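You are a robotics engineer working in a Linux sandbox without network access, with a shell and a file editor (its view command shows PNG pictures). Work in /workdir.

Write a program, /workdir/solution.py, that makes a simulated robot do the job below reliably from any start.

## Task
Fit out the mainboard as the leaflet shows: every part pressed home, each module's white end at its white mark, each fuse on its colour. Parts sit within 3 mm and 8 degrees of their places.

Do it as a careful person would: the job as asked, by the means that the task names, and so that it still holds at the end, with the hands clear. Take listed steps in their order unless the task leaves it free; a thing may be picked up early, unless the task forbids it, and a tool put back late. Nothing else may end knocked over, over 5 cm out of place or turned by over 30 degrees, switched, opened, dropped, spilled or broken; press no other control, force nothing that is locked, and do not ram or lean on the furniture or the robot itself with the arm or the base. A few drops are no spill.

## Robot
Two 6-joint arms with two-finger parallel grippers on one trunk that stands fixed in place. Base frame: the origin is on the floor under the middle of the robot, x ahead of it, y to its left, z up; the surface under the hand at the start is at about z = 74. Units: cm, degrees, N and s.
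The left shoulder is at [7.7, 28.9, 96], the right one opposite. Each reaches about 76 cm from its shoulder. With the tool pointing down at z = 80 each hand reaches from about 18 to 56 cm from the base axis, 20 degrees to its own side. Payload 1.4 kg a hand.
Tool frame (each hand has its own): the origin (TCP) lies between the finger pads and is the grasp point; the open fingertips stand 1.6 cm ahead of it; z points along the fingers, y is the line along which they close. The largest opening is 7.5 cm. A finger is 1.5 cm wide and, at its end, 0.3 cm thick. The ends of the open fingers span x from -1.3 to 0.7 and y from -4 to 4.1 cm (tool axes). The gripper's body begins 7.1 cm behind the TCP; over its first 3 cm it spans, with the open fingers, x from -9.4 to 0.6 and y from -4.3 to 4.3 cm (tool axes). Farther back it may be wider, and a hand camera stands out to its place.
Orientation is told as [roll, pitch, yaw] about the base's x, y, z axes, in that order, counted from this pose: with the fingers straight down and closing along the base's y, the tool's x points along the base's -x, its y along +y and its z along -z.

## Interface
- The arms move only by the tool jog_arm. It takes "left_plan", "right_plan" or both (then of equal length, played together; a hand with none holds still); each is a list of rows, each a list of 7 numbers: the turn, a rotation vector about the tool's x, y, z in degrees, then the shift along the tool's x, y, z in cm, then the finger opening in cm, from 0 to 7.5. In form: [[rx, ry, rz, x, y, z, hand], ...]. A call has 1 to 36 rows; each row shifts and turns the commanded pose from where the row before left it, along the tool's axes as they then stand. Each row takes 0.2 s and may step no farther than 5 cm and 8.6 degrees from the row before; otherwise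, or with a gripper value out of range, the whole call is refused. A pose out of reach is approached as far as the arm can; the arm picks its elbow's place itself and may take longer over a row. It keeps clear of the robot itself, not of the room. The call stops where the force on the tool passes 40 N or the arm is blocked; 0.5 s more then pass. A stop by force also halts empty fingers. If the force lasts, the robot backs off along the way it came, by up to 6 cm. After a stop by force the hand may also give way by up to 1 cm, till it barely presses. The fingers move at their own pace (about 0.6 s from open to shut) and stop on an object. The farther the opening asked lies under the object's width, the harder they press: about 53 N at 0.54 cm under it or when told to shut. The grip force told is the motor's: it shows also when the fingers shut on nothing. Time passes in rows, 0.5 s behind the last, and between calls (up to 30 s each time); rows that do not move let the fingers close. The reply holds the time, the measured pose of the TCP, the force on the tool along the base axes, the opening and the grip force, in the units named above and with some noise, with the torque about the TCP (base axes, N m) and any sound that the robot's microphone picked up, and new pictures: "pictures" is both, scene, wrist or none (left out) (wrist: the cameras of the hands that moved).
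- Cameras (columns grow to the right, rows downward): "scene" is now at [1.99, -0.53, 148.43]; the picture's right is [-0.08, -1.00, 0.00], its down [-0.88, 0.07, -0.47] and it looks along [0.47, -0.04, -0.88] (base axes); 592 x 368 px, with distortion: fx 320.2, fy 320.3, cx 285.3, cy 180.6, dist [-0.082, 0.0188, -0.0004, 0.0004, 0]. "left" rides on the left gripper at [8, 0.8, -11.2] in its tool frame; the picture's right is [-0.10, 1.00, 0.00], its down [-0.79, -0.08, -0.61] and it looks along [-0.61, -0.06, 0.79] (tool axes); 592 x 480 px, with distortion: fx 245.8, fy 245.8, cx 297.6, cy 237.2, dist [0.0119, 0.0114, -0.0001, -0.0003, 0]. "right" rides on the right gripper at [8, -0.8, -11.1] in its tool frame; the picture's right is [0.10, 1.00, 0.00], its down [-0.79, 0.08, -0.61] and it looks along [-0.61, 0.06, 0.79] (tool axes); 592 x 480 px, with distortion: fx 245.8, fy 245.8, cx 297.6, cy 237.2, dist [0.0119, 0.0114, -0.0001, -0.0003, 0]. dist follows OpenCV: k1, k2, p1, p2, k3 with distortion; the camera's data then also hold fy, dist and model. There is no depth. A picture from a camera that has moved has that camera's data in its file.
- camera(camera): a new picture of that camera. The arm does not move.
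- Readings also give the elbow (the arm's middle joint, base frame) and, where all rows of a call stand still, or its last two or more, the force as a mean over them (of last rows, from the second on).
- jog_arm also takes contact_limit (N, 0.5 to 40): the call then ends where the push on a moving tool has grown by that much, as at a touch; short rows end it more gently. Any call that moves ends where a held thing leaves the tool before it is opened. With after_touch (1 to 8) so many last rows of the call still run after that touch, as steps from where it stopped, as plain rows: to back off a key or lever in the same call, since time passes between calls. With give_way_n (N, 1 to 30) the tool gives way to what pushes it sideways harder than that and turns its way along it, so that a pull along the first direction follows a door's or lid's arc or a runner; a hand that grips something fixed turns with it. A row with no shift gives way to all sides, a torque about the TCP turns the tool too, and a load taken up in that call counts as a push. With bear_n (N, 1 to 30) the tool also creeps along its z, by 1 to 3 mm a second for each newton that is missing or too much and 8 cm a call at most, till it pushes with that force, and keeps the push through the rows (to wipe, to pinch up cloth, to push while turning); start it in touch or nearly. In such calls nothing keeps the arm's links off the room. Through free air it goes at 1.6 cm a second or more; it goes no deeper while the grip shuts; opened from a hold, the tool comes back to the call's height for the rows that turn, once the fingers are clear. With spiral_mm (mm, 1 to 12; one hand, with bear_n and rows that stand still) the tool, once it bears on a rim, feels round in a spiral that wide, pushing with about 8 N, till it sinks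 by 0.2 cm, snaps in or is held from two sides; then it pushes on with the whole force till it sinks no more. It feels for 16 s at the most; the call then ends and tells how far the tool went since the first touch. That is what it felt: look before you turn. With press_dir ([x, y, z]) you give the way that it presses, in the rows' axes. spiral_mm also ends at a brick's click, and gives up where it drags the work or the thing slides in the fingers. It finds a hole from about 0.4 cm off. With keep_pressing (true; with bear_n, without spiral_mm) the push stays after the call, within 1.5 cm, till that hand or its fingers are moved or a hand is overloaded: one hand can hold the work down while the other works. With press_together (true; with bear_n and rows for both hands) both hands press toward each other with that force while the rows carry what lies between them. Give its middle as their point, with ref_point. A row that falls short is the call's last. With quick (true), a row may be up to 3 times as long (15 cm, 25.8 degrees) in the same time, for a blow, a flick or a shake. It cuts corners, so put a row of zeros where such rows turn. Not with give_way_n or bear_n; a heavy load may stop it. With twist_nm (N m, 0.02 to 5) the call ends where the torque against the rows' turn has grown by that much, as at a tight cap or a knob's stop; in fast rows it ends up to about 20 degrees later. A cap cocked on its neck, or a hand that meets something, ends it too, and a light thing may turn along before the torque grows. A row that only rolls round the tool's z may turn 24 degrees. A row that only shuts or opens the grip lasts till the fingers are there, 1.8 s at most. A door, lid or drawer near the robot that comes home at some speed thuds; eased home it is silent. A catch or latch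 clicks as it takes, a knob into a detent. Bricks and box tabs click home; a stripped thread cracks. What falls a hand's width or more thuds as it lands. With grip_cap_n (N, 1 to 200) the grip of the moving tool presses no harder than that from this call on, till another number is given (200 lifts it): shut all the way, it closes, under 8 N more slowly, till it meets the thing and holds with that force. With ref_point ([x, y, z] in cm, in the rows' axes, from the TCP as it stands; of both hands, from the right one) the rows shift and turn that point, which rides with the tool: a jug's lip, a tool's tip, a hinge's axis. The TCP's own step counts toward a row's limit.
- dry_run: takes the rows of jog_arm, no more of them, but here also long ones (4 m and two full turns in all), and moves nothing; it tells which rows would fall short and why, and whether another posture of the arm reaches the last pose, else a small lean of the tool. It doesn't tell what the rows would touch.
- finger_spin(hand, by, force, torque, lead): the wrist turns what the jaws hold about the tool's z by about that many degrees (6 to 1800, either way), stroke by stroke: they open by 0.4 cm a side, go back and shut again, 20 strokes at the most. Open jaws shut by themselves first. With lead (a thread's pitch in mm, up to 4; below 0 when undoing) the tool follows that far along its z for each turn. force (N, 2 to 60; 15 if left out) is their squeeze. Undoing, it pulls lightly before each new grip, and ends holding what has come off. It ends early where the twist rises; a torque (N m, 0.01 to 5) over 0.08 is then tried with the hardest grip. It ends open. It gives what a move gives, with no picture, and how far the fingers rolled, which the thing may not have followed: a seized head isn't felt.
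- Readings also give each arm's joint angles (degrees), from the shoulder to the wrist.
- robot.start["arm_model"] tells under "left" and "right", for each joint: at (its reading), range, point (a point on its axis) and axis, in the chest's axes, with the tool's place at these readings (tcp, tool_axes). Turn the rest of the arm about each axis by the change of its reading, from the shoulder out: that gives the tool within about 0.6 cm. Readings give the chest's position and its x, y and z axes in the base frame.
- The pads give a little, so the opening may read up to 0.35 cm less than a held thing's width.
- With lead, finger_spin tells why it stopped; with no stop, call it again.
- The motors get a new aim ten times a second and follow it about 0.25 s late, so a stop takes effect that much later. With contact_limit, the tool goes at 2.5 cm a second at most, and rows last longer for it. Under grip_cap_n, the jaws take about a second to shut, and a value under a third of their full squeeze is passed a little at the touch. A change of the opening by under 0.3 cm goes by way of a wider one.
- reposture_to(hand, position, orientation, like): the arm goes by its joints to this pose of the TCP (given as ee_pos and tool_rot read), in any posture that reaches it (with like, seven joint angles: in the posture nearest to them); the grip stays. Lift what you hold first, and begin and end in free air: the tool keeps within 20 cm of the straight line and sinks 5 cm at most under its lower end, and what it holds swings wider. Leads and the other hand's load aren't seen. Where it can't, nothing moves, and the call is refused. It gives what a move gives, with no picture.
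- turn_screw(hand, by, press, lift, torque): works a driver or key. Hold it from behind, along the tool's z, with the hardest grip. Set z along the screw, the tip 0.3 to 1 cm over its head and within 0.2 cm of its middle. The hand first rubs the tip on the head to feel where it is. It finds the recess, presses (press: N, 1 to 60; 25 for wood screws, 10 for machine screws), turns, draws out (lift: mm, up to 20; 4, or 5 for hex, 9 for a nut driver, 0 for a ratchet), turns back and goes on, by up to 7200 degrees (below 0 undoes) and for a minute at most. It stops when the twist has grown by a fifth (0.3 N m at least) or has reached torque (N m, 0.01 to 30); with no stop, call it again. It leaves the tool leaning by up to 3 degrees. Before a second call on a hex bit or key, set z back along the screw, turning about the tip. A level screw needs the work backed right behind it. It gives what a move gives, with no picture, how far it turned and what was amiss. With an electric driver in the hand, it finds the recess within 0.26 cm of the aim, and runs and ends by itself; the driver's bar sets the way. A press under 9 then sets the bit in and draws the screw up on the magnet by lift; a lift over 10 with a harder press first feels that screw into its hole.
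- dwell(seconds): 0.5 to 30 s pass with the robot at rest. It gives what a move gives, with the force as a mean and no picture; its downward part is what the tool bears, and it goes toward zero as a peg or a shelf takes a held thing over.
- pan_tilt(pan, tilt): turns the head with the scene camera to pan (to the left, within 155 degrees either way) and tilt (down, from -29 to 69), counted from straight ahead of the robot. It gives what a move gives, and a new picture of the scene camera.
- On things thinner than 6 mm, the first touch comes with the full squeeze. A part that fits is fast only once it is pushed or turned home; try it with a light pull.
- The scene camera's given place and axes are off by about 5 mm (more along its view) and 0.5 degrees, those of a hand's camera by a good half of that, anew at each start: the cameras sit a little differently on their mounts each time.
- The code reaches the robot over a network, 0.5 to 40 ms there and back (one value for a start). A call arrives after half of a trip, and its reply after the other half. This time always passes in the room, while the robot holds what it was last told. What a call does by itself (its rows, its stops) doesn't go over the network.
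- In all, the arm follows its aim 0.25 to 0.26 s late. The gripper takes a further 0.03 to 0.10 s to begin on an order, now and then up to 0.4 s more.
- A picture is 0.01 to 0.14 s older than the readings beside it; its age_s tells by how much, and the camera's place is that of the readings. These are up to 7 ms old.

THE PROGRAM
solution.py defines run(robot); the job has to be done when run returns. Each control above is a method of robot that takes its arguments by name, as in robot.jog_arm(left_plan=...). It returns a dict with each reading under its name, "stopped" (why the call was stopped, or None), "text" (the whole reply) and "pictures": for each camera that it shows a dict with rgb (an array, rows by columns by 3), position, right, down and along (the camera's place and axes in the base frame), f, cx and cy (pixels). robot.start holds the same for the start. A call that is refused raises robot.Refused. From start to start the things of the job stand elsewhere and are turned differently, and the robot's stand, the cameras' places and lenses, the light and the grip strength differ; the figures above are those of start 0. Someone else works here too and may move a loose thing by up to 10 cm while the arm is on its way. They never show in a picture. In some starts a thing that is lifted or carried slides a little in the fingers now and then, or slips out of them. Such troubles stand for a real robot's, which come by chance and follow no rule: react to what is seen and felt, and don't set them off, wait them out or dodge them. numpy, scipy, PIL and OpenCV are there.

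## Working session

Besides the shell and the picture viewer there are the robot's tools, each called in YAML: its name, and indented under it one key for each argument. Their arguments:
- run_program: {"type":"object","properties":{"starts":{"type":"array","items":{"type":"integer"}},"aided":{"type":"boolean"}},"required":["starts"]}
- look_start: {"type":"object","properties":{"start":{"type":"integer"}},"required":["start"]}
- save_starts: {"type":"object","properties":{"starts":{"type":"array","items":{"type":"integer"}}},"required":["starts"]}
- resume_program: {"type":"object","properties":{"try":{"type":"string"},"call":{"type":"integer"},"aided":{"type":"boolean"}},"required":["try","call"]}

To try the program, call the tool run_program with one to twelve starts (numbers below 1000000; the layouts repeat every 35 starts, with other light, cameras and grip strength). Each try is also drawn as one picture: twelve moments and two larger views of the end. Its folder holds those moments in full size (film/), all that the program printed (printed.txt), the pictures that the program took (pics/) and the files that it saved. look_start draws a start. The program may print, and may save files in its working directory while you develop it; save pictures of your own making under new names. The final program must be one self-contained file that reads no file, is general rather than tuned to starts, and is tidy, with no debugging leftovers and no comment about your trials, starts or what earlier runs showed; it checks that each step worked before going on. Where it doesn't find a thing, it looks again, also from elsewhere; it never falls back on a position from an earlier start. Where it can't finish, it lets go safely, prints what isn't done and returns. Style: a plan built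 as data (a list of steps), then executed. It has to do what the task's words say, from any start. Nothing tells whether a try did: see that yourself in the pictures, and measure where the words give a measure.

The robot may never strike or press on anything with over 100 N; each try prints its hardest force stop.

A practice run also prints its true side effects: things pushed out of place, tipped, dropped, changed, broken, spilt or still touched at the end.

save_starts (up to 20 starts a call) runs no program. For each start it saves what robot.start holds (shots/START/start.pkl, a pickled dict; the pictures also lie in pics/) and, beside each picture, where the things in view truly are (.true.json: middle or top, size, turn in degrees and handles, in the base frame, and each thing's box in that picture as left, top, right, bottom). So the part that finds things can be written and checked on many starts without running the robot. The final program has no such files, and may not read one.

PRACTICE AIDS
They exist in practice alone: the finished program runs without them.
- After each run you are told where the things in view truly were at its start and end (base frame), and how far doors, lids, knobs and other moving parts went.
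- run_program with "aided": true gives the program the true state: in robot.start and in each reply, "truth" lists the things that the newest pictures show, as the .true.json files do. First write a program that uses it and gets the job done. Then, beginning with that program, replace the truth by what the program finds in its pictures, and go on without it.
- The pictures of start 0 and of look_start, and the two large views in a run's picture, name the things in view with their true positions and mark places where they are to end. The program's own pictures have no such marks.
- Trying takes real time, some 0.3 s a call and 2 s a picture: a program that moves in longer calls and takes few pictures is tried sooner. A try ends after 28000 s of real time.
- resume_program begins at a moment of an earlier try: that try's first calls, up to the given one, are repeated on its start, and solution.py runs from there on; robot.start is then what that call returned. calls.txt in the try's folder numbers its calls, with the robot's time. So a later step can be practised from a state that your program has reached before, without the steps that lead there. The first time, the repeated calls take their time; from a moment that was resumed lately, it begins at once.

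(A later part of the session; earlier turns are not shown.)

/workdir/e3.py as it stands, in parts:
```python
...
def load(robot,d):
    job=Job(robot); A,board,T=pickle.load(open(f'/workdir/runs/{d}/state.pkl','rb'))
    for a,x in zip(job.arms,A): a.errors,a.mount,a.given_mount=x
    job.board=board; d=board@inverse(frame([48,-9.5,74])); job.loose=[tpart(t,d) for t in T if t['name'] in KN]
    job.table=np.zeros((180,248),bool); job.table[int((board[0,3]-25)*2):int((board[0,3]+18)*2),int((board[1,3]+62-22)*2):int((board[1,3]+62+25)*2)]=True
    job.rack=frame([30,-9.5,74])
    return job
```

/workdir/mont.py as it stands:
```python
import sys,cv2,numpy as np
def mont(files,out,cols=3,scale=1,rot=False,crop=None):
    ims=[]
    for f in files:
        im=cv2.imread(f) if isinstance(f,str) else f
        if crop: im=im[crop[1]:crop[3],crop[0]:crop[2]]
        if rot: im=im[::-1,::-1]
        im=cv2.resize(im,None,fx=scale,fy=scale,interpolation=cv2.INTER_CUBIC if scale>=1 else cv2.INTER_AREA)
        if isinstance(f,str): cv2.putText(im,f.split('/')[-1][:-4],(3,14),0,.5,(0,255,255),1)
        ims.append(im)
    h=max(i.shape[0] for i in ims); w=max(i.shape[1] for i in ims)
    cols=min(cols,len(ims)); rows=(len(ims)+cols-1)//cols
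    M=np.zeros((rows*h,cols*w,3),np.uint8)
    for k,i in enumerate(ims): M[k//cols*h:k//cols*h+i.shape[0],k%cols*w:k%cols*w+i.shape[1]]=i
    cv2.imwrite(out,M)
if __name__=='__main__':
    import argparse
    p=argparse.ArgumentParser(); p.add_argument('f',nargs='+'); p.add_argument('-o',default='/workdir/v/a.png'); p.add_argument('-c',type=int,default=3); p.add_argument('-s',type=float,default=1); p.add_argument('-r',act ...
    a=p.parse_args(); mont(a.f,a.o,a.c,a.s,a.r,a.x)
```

resume_program:
  try: "031_start22"
  call: 598

```text
start 22: the program ran to its end; ended at 1234 s after 6 calls; force stops 0; side effects: none; picture: runs/032_start22/film.png
truly, at the start (base frame, cm): processor module middle [46.2, 29.9, 74.7], turned -87.0 degrees; screen module middle [52.4, 11.3, 74.7], turned -96.0 degrees; driver module middle [24.0, 7.9, 75.1], turned 84.0 degrees; driver module middle [23.5, 27.6, 75.1], turned 23.0 degrees; driver module middle [32.7, 18.2, 75.1], turned -15.0 degrees; driver module middle [26.0, 17.6, 75.1], turned -71.0 degrees; driver module middle [46.9, 21.4, 75.1], turned 173.0 degrees; blue relay middle [39.9, -12.9, 75.1], turned 176.0 degrees; blue relay middle [32.4, -15.3, 75.1], turned -168.0 degrees; red fuse middle [21.1, -7.2, 74.4], turned 89.0 degrees; blue fuse middle [26.7, -10.3, 74.2], turned -178.0 degrees; yellow fuse middle [18.6, 7.9, 74.2], turned -106.0 degrees; terminal plug middle [19.0, -12.2, 75.0], turned -166.0 degrees; terminal plug middle [48.8, -20.2, 75.0], turned -48.0 degrees; terminal plug middle [25.9, -14.0, 75.0], turned 88.0 degrees; terminal plug middle [46.2, -13.4, 75.0], turned -107.0 degrees
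truly, at the end (base frame, cm): processor module middle [34.0, 14.0, 76.3], turned -90.0 degrees; screen module middle [33.8, 9.8, 76.3], turned -90.0 degrees; driver module middle [39.2, -2.5, 76.8], turned -91.0 degrees; driver module middle [39.2, 1.5, 76.7], turned -90.0 degrees; driver module middle [39.2, 5.5, 76.7], turned -90.0 degrees; driver module middle [39.2, 13.5, 76.7], turned -90.0 degrees; driver module middle [39.2, 9.5, 76.7], turned -90.0 degrees; blue relay middle [32.4, 5.0, 76.7], turned 90.0 degrees; blue relay middle [35.7, 5.0, 76.7], turned 90.0 degrees; blue fuse middle [27.0, -10.3, 74.2], turned -168.0 degrees; yellow fuse middle [18.6, 7.9, 74.2], turned -106.0 degrees; terminal plug middle [19.0, -12.2, 75.0], turned -166.0 degrees; terminal plug middle [48.8, -20.2, 75.0], turned -48.0 degrees; terminal plug middle [25.9, -14.1, 75.0], turned 88.0 degrees; terminal plug middle [46.2, -13.4, 75.0], turned -107.0 degrees; terminal plug middle [50.6, 20.5, 75.0], turned -123.0 degrees
[21.09, -5.01, 80.54] [-25.7, -43.9, -143.0] [55.3, 59.0, 0.0, 65.5, 87.6, 50.0, -110.1]
up left hand would fall short: row 2, 4, 6, 8 (row 2: joint 4 at its end (1 is at the shoulder); short by 1.1 cm and 0.0 degrees; no clear posture reaches the last pose from here; it does with the tool turned by [-3.0, -14.0, 4.0] degrees about the base axes)
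upx left hand would fall short: row 1, 2, 3, 4, 5, 6, 7, 8 (row 1: joint 4 at its end (1 is at the shoulder); short by 0.9 cm and 1.0 degrees; no clear posture reaches the last pose from here; it does with the tool turned by [-6.0, -28.0, 8.0] degrees about the base axes)
x left hand would fall short: row 1, 2, 3, 4, 5, 6, 7, 8 (row 1: joint 4 at its end (1 is at the shoulder); short by 0.6 cm and 0.0 degrees; no clear posture reaches the last pose from here; it does with the tool turned by [-3.0, -14.0, 4.0] degrees about the base axes)
y every row is in reach
['time: 1233.9', 'left_ee_pos: [20.94, -4.86, 81.13]', 'left_tool_rot: [-25.8, -43.9, -142.8]', 'left_ft_force: [2.2, -1.6, -0.7]', 'left_moment: [0.0, -0.01, 0.01]', 'left_finger_gap: 4.53', 'left_finger_force: 0.0', 'left_joint angles: [55.4, 57.9, 0.0, 66.2, 87.9, 50.0, -109.9]', 'left_elbow: [19.56, 10.02, 109.73]', 'left hand out of reach, approached as far as the arm can: row 2 (row 2: joint 4 at its end (1 is at the shoulder); short by 1.1 cm and 0.0 degrees)', "left joints allow a turn about the tool's z of: [0.0, -10.0]", 'head pan, tilt: [0.0, 58.1]']
```

```bash
cd /workdir && ls runs/031_start2/film | head -20; python3 - <<'E'
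from tools import *
st=pickle.load(open('shots/2/start.pkl','rb')); print(st['arm_model']['left']['range'])
import glob
fs=sorted(glob.glob('runs/031_start2/film/*'))
a,b=cv2.imread('shots/2/pics/000_scene.png'),cv2.imread(fs[-1]); print(b.shape)
E
grep -n "call\|halt\|missed" runs/031_start2/out.txt | cut -c1-170 | head -20
```

```text
00_0s.png
01_38s.png
02_98s.png
03_184s.png
04_289s.png
05_419s.png
06_653s.png
07_904s.png
08_1120s.png
09_1315s.png
10_1626s.png
11_1844s.png
[[-148.0, 173.0], [-88.0, 118.0], [0.0, 0.0], [2.0, 175.0], [-88.0, 88.0], [2.0, 178.0], [-118.0, 118.0]]
(400, 640, 3)
```

View /workdir/runs/031_start2/film.png

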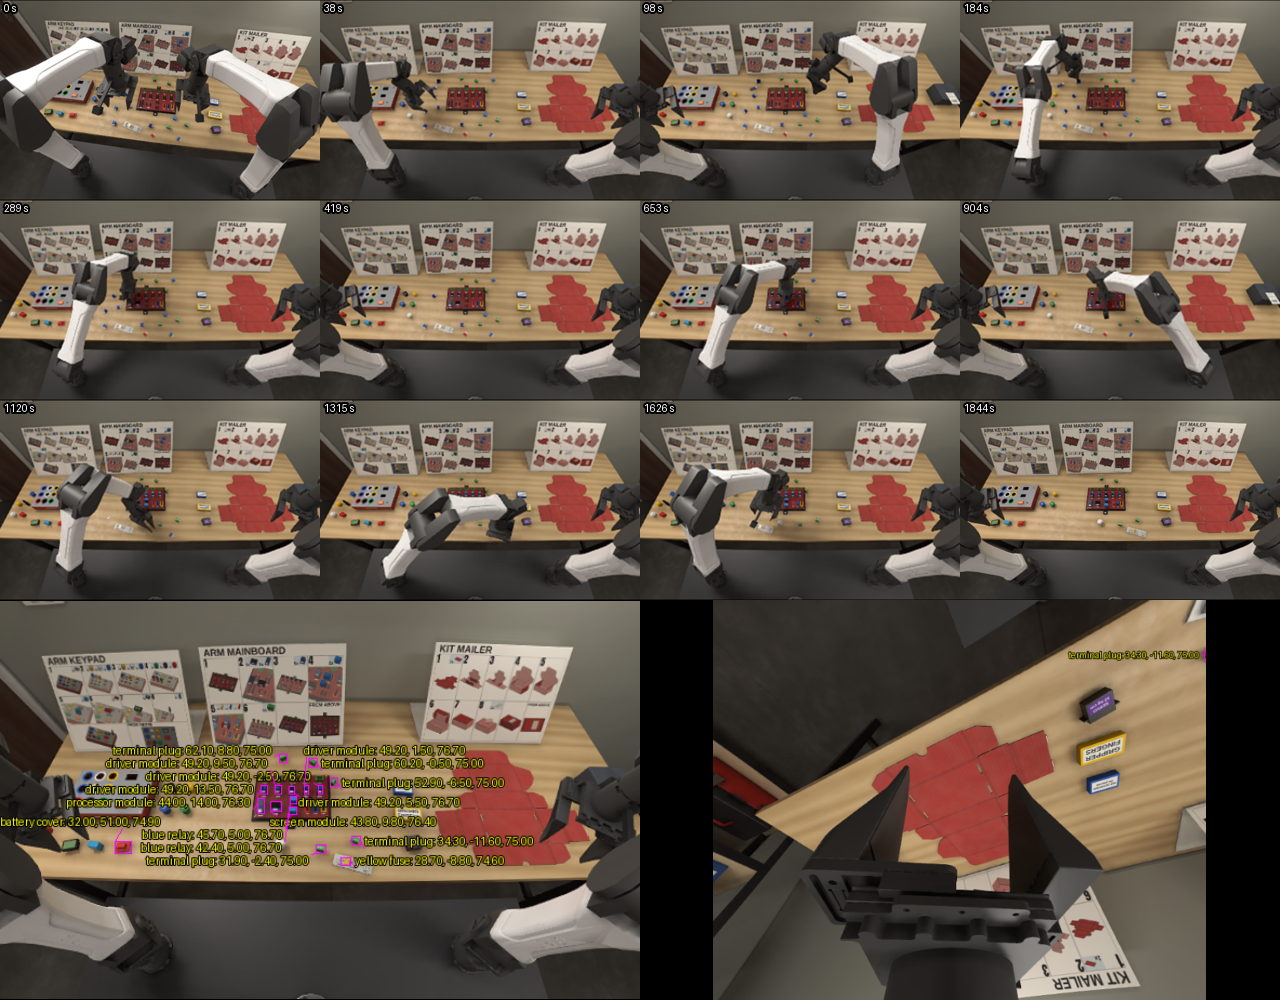

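```bash
cd /workdir && python3 - <<'E'
from tools import *
import glob
fs=sorted(glob.glob('runs/031_start2/film/*'))
ims=[]
for f in [fs[i] for i in (2,5,7,8,9,11)]:
    im=cv2.resize(cv2.imread(f)[150:290,40:400],None,fx=2,fy=2,interpolation=cv2.INTER_CUBIC); cv2.putText(im,f.split('/')[-1],(2,15),0,.5,(255,255,255),1); ims.append(im)
mont(ims,'v/a.png',2)
E
grep '=====' runs/031_start2/out.txt | cut -c1-150; grep -n . runs/031_start2/calls.txt | sed -n '1,3p' | cut -c1-200
```

```text
[49] ===== screen module left axis 1 tilt -29.61 [59.87 24.71 74.42] 0.81 (0.8, 0) cost 3.11 stop None
[76] ===== processor module left axis 0 tilt -10.11 [54.57 26.98 74.4 ] 0.90 (0.8, 0) cost 1.28 stop None
[88] ===== processor module left axis 1 tilt 5.32 [56.78 35.59 74.53] 0.93 (0.8, 0) cost 2.13 stop None
[134] ===== driver module 1 left axis 1 tilt -4.74 [38.88 28.87 74.81] 0.79 (0.8, 0) cost 0.28 stop None
[158] ===== driver module 2 left axis 1 tilt -5.16 [41.43 21.57 75.01] 0.82 (0.8, 0) cost 0.64 stop None
[189] ===== driver module 3 right axis 1 tilt -30.03 [31.68  7.72 75.21] 0.85 (0.8, 0) cost 1.28 stop None
[214] ===== driver module 4 left axis 1 tilt 0.24 [48.91 25.5  75.  ] 0.79 (0.8, 0) cost 3.28 stop [37.25 28.75]
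[231] ===== driver module 4 left axis 1 tilt -18.00 [37.3  28.66 75.15] 1.00 (0.8, 0) cost 0.57 stop None
[253] ===== driver module 5 left axis 1 tilt 0.96 [30.18 27.27 75.04] 0.77 (0.8, 0) cost 3.32 stop [33.25  4.75]
[269] ===== driver module 5 right axis 1 tilt -18.00 [33.37  4.61 75.15] 1.00 (0.8, 0) cost 0.61 stop None
[292] ===== relay 1 left axis 1 tilt -11.63 [37.63 -4.6  74.88] 0.97 (0.8, 0) cost 0.80 stop None
[358] ===== relay 1 left axis 1 tilt -5.94 [35.39 12.27 74.72] 0.98 (0.8, 0) cost 0.57 stop None
[431] ===== relay 1 right axis 1 tilt -24.41 [35.29 11.92 74.64] 0.99 (0.8, 0) cost 1.26 stop None
[465] ===== relay 2 right axis 1 tilt -30.73 [61.41 -9.75 74.55] 0.99 (0.8, 0) cost 1.60 stop None
[491] ===== red fuse left axis 0 tilt 10.01 [27.    5.76 73.92] 0.92 (0.8, 0) cost 11.87 stop [35.75 26.8 ]
[508] ===== red fuse left axis 0 tilt 37.19 [35.51 27.87 74.24] 1.00 (0.8, 0) cost 9.23 stop None
[608] ===== red fuse left axis 0 tilt -13.63 [35.66 27.22 74.16] 0.92 (0.8, 0) cost 12.25 stop [ 30.07 -17.14]
[626] ===== red fuse right axis 0 tilt 37.19 [ 29.75 -16.31  74.24] 1.00 (0.8, 0) cost 9.23 stop None
[655] ===== blue fuse left axis 0 tilt -8.76 [26.84 -7.71 74.22] 0.98 (0.8, 0) cost 11.50 stop [36.07 26.86]
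[679] ===== blue fuse left axis 0 tilt 37.19 [35.42 27.62 74.24] 1.00 (0.8, 0) cost 8.83 stop None
[716] ===== yellow fuse left axis 0 tilt 4.11 [30.25 18.5  74.45] 0.83 (0.8, 0) cost 9.26 stop [39.57 24.22]
[765] ===== yellow fuse left axis 0 tilt -1.74 [30.18 18.63 74.6 ] 0.87 (0.8, 0) cost 9.88 stop [29.57 -6.86]
[849] ===== yellow fuse left axis 0 tilt 3.04 [30.44 19.13 74.64] 0.86 (0.8, 0) cost 9.66 stop [29.57 -6.86]
[868] ===== yellow fuse right axis 0 tilt -43.19 [29.35 -7.94 74.24] 1.00 (0.8, 0) cost 3.95 stop None
[890] ===== yellow fuse left axis 0 tilt -33.21 [28.97 -8.21 74.45] 0.78 (0.8, 0) cost 12.06 stop [34.25 17.7 ]
1:1 3.8 s jog_arm
2:2 7.7 s jog_arm
3:3 8.8 s pan_tilt
```

View /workdir/v/a.png

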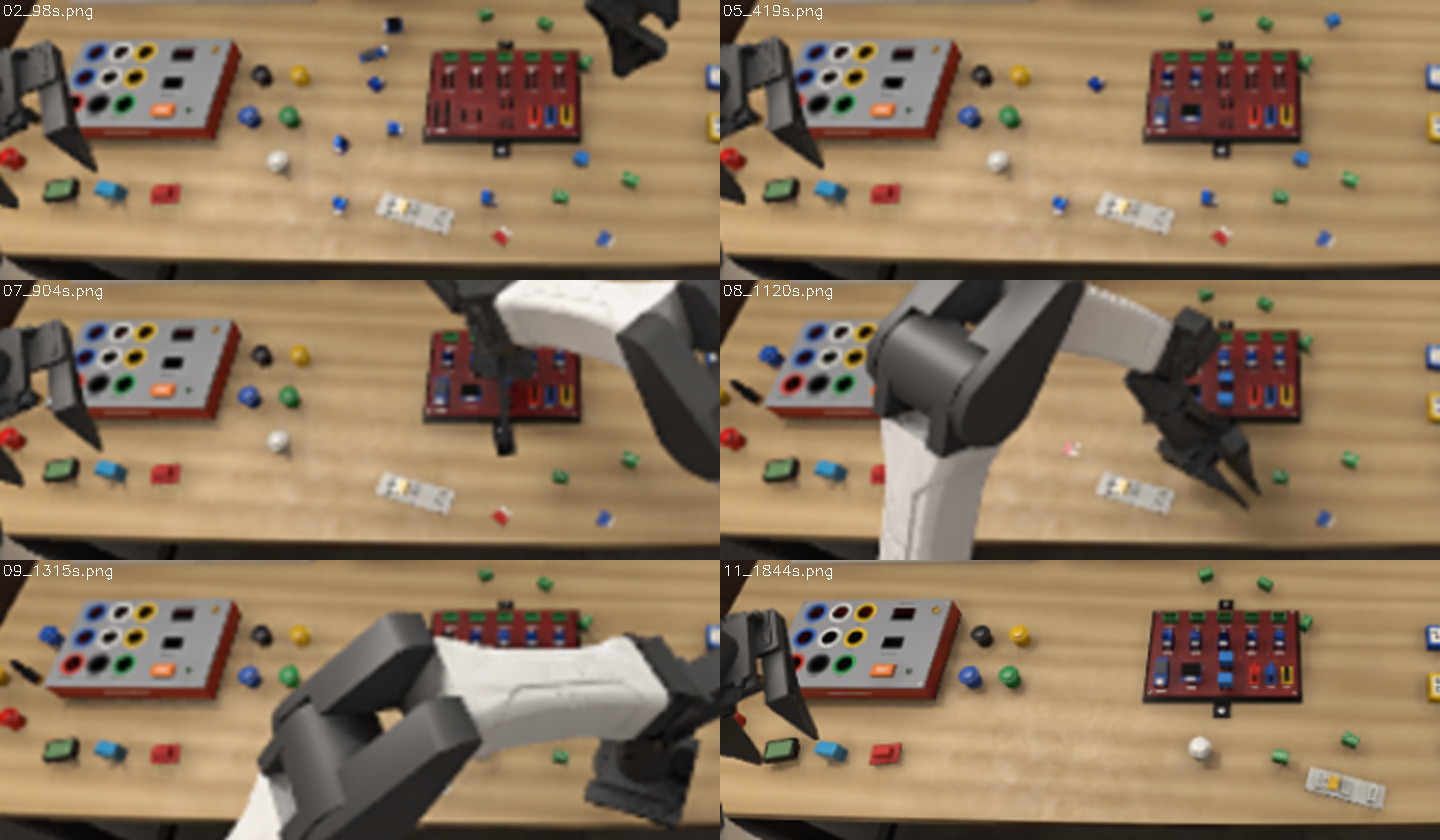

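```bash
cd /workdir; wc -l src/*.py; cat src/s1_geom.py src/s2_shapes.py
```

```text
   93 src/s1_geom.py
  181 src/s2_shapes.py
  402 src/s3_vision.py
  285 src/s4_arm.py
  177 src/s5_plan.py
  265 src/s6_bench.py
  434 src/s7_job.py
 1837 total
"""Fit out the mainboard as its leaflet shows.

The hand cameras find the board and the loose parts by matching box models to the pictures, and
the board doubles as the target on which the arms' joint errors are measured.  Each part is picked
up, set down and gripped anew if no single grip serves both the table and the socket, lined up over
its socket by sight, pressed home and checked.  Lengths are in cm; poses are 4 x 4 matrices.
"""
import itertools
from contextlib import suppress
from dataclasses import dataclass
from functools import cached_property

import cv2
import numpy as np
from scipy.linalg import block_diag
from scipy.ndimage import maximum_filter1d
from scipy.optimize import least_squares
from scipy.spatial import ConvexHull
from scipy.spatial.transform import Rotation
import sys; sys.path.insert(0, '/workdir'); from dbg import P, Rec, snap, dump, true_near, LAST; G = globals()  #D

# ------------------------------------------------------------------------------------- geometry

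X, Y, Z = np.eye(3)
TOOL_DOWN = np.diag([-1.0, 1.0, -1.0])
TABLE = 74.0


def turn(vector):
    """The rotation matrix of a rotation vector given in degrees."""
    return cv2.Rodrigues(np.radians(np.asarray(vector, float)))[0]


def turn_of(matrix):
    """The rotation vector, in degrees, of a rotation matrix."""
    return Rotation.from_matrix(matrix[:3, :3]).as_rotvec(degrees=True)


def frame(position=(0, 0, 0), rotation=np.eye(3)):
    pose = np.eye(4)
    pose[:3, :3], pose[:3, 3] = rotation, position
    return pose


def inverse(pose):
    return frame(-pose[:3, 3] @ pose[:3, :3], pose[:3, :3].T)


def carry(pose, points):
    return np.asarray(points, float) @ pose[:3, :3].T + pose[:3, 3]


def carry_all(poses, points):
    """The same points under each of a stack of poses."""
    return points @ poses[:, :3, :3].transpose(0, 2, 1) + poses[:, None, :3, 3]


def shifted(pose, shift):
    return frame(shift) @ pose


def nudge(twist):
    """The pose of a small shift (cm) and turn (degrees), six numbers in all."""
    return frame(twist[:3], turn(twist[3:6]))


def twist_between(a, b):
    """The shift and the turn, along the base's axes, that lead from pose a to pose b."""
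    return np.r_[b[:3, 3] - a[:3, 3], turn_of(b[:3, :3] @ a[:3, :3].T)]


def displaced(pose, twist):
    """A pose after a shift and a turn along the base's axes."""
    return frame(pose[:3, 3] + twist[:3], turn(twist[3:]) @ pose[:3, :3])


def norm(vectors):
    return np.linalg.norm(vectors, axis=-1)


def within(twist, shift, angle):
    return norm(twist[:3]) < shift and norm(twist[3:]) < angle


def unit(vectors):
    return vectors / (norm(vectors)[..., None] + 1e-12)


def squared_up(matrix):
    left, _, right = np.linalg.svd(matrix)
    return left @ right


# --------------------------------------------------------------------------------------- shapes

PALETTE = {
    "table": (185, 160, 120), "black": (27, 25, 24), "finger": (48, 45, 42), "grey": (82, 82, 82),
    "white": (200, 196, 188), "pin": (105, 88, 58), "pcb": (105, 32, 38), "red": (185, 42, 38),
    "yellow": (190, 148, 25), "green": (58, 132, 70), "blue": (34, 62, 138), "sky": (62, 122, 190),
    "purple": (58, 32, 76),
}
PAINT = {name: number for number, name in enumerate(PALETTE)}
COLOURS = np.array(list(PALETTE.values()), float)

CUBE = np.array(list(itertools.product((0, 1), repeat=3)))
CUBE_FACES = [(0, 1, 3, 2), (4, 6, 7, 5), (0, 4, 5, 1), (2, 3, 7, 6), (0, 2, 6, 4), (1, 5, 7, 3)]
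CUBE_EDGES = [(a, a | bit) for bit in (4, 2, 1) for a in range(8) if not a & bit]


def box(paint, size, z, at=(0, 0)):
    """A solid of the given length and width, between two heights."""
    low = np.array([at[0] - size[0] / 2, at[1] - size[1] / 2, z[0]])
    return PAINT[paint], low + CUBE * [size[0], size[1], z[1] - z[0]]


def pair(paint, size, z, spacing, at=(0, 0)):
    return [box(paint, size, z, (at[0], at[1] + side * spacing / 2)) for side in (-1, 1)]


class Shape:
    """A rigid thing made of painted six-sided convex solids."""

    def __init__(self, solids, pitch=0.13):
        self.paints = np.array([paint for paint, _ in solids])
        self.corners = np.array([corners for _, corners in solids])
        self.points = self.corners.reshape(-1, 3)
        self.low, self.high = self.points.min(0), self.points.max(0)
        self.middle, self.radius = (self.low + self.high) / 2, norm(self.high - self.low) / 2
        self.faces = self.corners[:, CUBE_FACES]
        normals = unit(np.cross(self.faces[:, :, 2] - self.faces[:, :, 0], self.faces[:, :, 3] - self.faces[:, :, 1]))
        outward = self.faces.mean(2) - self.corners.mean(1)[:, None]
        self.normals = normals * np.sign((normals * outward).sum(2))[..., None]
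        self.offsets = np.einsum("sfk,sck->sfc", self.normals, self.corners).max(2)
        spots, ways = [], []
        for a, b in self.corners[:, CUBE_EDGES].reshape(-1, 2, 3):
            length = norm(b - a)
            if length > 0.09:
                count = max(1, round((length - 0.12) / pitch))
                spots += [a + unit(b - a) * (0.06 + (length - 0.12) * (k + 0.5) / count) for k in range(count)]
                ways += [unit(b - a)] * count
        self.edge_points, self.edge_ways = np.array(spots), np.array(ways)

    def cast(self, eye, rays):
        """How many ray lengths from the eye each ray meets the shape, and on which paint."""
        reach, paint = np.full(len(rays), np.inf), np.zeros(len(rays), int)
        near = norm(np.cross(unit(rays), self.middle - eye)) < self.radius
        slope = self.normals.transpose(1, 0, 2).astype("f4") @ rays[near].T.astype("f4") + np.float32(1e-12)
        steps = (self.offsets - self.normals @ eye).T[..., None].astype("f4") / slope
        enter = np.where(slope < 0, steps, -np.inf).max(0)
        enter[(enter > np.where(slope > 0, steps, np.inf).min(0)) | (enter < 0)] = np.inf
        reach[near], paint[near] = enter.min(0), self.paints[enter.argmin(0)]
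        return reach, paint


# A finger's cross-sections along the tool's z: z, least x, most x, inner y and outer y past half the opening.
FINGER = [(1.6, -0.72, 0.56, 0.0, 0.26), (-1.18, -2.96, 0.63, 0.06, 0.7),
          (-4.0, -5.63, 0.6, 0.27, 1.91), (-6.5, -8.5, 0.6, 0.27, 2.6)]
FINGERTIPS = np.array([[-0.72, 0, 1.6], [0.56, 0, 1.6]])
PALM = Shape([box("finger", (10.6, 15.0), (-11.0, -6.0), (-4.3, 0))], pitch=20)
HAND = Shape([box("finger", (10.0, 9.0), (-11.0, -7.1), (-4.4, 0)), box("finger", (7.0, 7.0), (-19.0, -11.0), (-4.4, 0)),
              box("finger", (2.8, 3.0), (-13.5, -10.3), (8.6, 0)), box("finger", (7.0, 2.0), (-12.8, -11.2), (4.0, 0))], pitch=1.5)
SHELF_EDGE, SHELF_Z = 16.8, (81.5, 85.0)  # the robot's own platform, which juts out over the table


def fingers(gap, pitch=0.13):
    return Shape([(PAINT["finger"], np.array([[ends[k][1 + i], side * (gap / 2 + ends[k][3 + j]), ends[k][0]]
                                              for i, j, k in CUBE]))
                  for side in (-1, 1) for ends in zip(FINGER, FINGER[1:])], pitch)


# The board's frame lies on the table under its middle: x toward the green sockets, y along their row.
DECK = 1.35
AXES_Y = (8.0, 4.0, 0.0, -4.0, -8.0)
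FUSE_Y = {"red": -4.4, "blue": -6.7, "yellow": -9.0}
RELAY_X = (-2.3, -5.6)


def board_solids():
    def strips(length, spacing, at):
        return pair("black", (length, 0.48), (DECK, DECK + 0.78), spacing, at)

    def mark(paint, size, at):
        return box(paint, size, (DECK, DECK + 0.01), at)

    solids = [box("black", (15.55, 22.15), (0, 0.42)), box("pcb", (14.4, 21.0), (DECK - 0.16, DECK)),
              *[box("black", (2.4, 2.4), (0, 0.17), (x, 0)) for x in (-8.8, 8.8)],
              *strips(3.94, 1.55, (-4.0, 8.5)), mark("white", (0.43, 1.22), (-6.5, 8.5)),
              *strips(1.44, 2.2, (-4.2, 4.3)), mark("white", (0.43, 1.22), (-6.0, 4.3))]
    for y in AXES_Y:
        solids += [box("green", (1.23, 2.2), (DECK, DECK + 1.0), (5.55, y)),
                   *strips(2.24, 1.3, (1.2, y)), mark("white", (0.43, 1.22), (-0.245, y))]
    for x in RELAY_X:
        solids += strips(1.34, 1.2, (x, -0.5))
    for colour, y in FUSE_Y.items():
        solids += [mark(colour, (2.9, 1.6), (-4.0, y)), box("black", (1.94, 0.64), (DECK, DECK + 0.8), (-4.0, y))]
    return solids


BOARD = Shape(board_solids(), pitch=0.3)
RACK_Y = (-3.35, 0.0, 3.35)
RACK = Shape([box("white", (3.12, 9.85), (0.25, 0.4)), *[box("white", (1.94, 0.64), (0.4, 1.19), (0, y)) for y in RACK_Y],
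              *[box("black", (1.55, 0.24), (1.19, 1.2), (0, y)) for y in RACK_Y]], pitch=0.25)


@dataclass(eq=False)
class Kind:
    """A sort of part.  Its frame lies under its middle, at the tips of its pins, and is parallel
    to the board's once it is seated; a module's white end is its -x end."""
    name: str
    shape: Shape
    hue: str          # the paint that gives it away
    keyed: bool       # whether it has a white end that must face the mark
    rim: float        # height of its socket's rim over the table
    depth: float      # how far it sinks into the socket
    grip: tuple       # the point to take between the pads
    widths: tuple     # its size along x and y at that point
    lowest: tuple     # how far down the fingertips reach when they take it upright, across x and across y

    @property
    def reversal(self):
        """The half turn that swaps its ends."""
        return frame(self.grip, turn(Z * 180)) @ frame(-np.array(self.grip))


def fuse(colour):
    return Kind(f"{colour} fuse", Shape([
        box(colour, (1.89, 0.57), (1.72, 1.92)), box(colour, (1.77, 0.45), (0.65, 1.72)),
        *[box("white", (0.51, 0.08), (0, 0.65), (x, 0)) for x in (-0.46, 0.46)]]),
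        colour, False, DECK + 0.8, 0.65, (0, 0, 1.6), (1.9, 0.6), (0.75, 0.75))


SCREEN = Kind("screen module", Shape([
    box("blue", (2.78, 2.79), (0.85, 1.01)), box("black", (1.92, 2.64), (1.01, 1.42), (0.21, 0)),
    box("white", (0.43, 1.15), (1.01, 1.15), (-1.13, 0)), *pair("black", (1.25, 0.25), (0.6, 0.85), 2.2),
    *pair("pin", (1.05, 0.1), (0, 0.6), 2.2)]),
    "blue", True, DECK + 0.8, 0.6, (0, 0, 0.92), (2.8, 2.8), (0.45, 0.7))
PROCESSOR = Kind("processor module", Shape([
    box("blue", (4.4, 1.78), (0.86, 1.02)), box("grey", (1.94, 1.44), (1.02, 1.35), (0.61, 0)),
    box("white", (0.8, 0.83), (1.02, 1.4), (-1.83, 0)), *pair("black", (3.74, 0.25), (0.6, 0.86), 1.52),
    *pair("pin", (3.6, 0.1), (0, 0.6), 1.52)]),
    "blue", True, DECK + 0.8, 0.6, (0, 0, 0.92), (4.4, 1.78), (0.45, 0.7))
DRIVER = Kind("driver module", Shape([
    box("purple", (2.05, 1.55), (0.91, 1.05)), box("blue", (1.26, 1.27), (1.05, 1.32), (0.23, 0)),
    *[box("blue", (1.26, 0.1), (1.32, 2.31), (0.23, 0.293 * k)) for k in range(-2, 3)],
    box("white", (0.45, 0.96), (1.05, 1.23), (-0.76, 0)), *pair("black", (1.96, 0.23), (0.6, 0.91), 1.27),
    *pair("pin", (1.85, 0.1), (0, 0.6), 1.27)]),
    "blue", True, DECK + 0.8, 0.6, (0.2, 0, 1.65), (1.25, 1.25), (1.55, 1.35))
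RELAY = Kind("relay", Shape([box("sky", (1.49, 1.87), (0.64, 2.2)), *pair("pin", (1.0, 0.1), (0, 0.64), 1.2)]),
             "sky", False, DECK + 0.8, 0.62, (0, 0, 1.4), (1.5, 1.9), (0.9, 0.9))
PLUG = Kind("terminal plug", Shape([box("green", (1.25, 2.08), (0.83, 2.0)), box("green", (0.9, 1.83), (0, 0.83))]),
            "green", False, DECK + 1.0, 0.83, (0, 0, 1.45), (1.27, 2.1), (1.05, 1.05))
FUSES = {colour: fuse(colour) for colour in FUSE_Y}
KINDS = [SCREEN, PROCESSOR, DRIVER, RELAY, PLUG, *FUSES.values()]
HUES = [("blue", "sky"), ("green",), ("red",), ("yellow",)]


def resting_poses(shape):
    """The poses, over the origin of a level surface, in which a shape lies firmly; upright first."""
    volumes = np.prod(shape.corners[:, 7] - shape.corners[:, 0], axis=1)
    weight_centre = volumes @ shape.corners.mean(1) / volumes.sum()
    poses = []
    for plane in np.unique(ConvexHull(shape.points).equations.round(5), axis=0):
        rotation = Rotation.align_vectors([-Z], [plane[:3]])[0].as_matrix()
        points = (shape.points - weight_centre) @ rotation.T
        foot = points[points[:, 2] < points[:, 2].min() + 1e-3, :2]
        if -ConvexHull(foot).equations[:, 2].max() > 0.2 * -points[:, 2].min():
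            pose = frame(-(rotation @ shape.middle), rotation)
            poses.append(shifted(pose, -Z * carry(pose, shape.points)[:, 2].min()))
    return sorted(poses, key=lambda pose: -pose[2, 2])


RESTS = {kind: resting_poses(kind.shape) for kind in KINDS}
```

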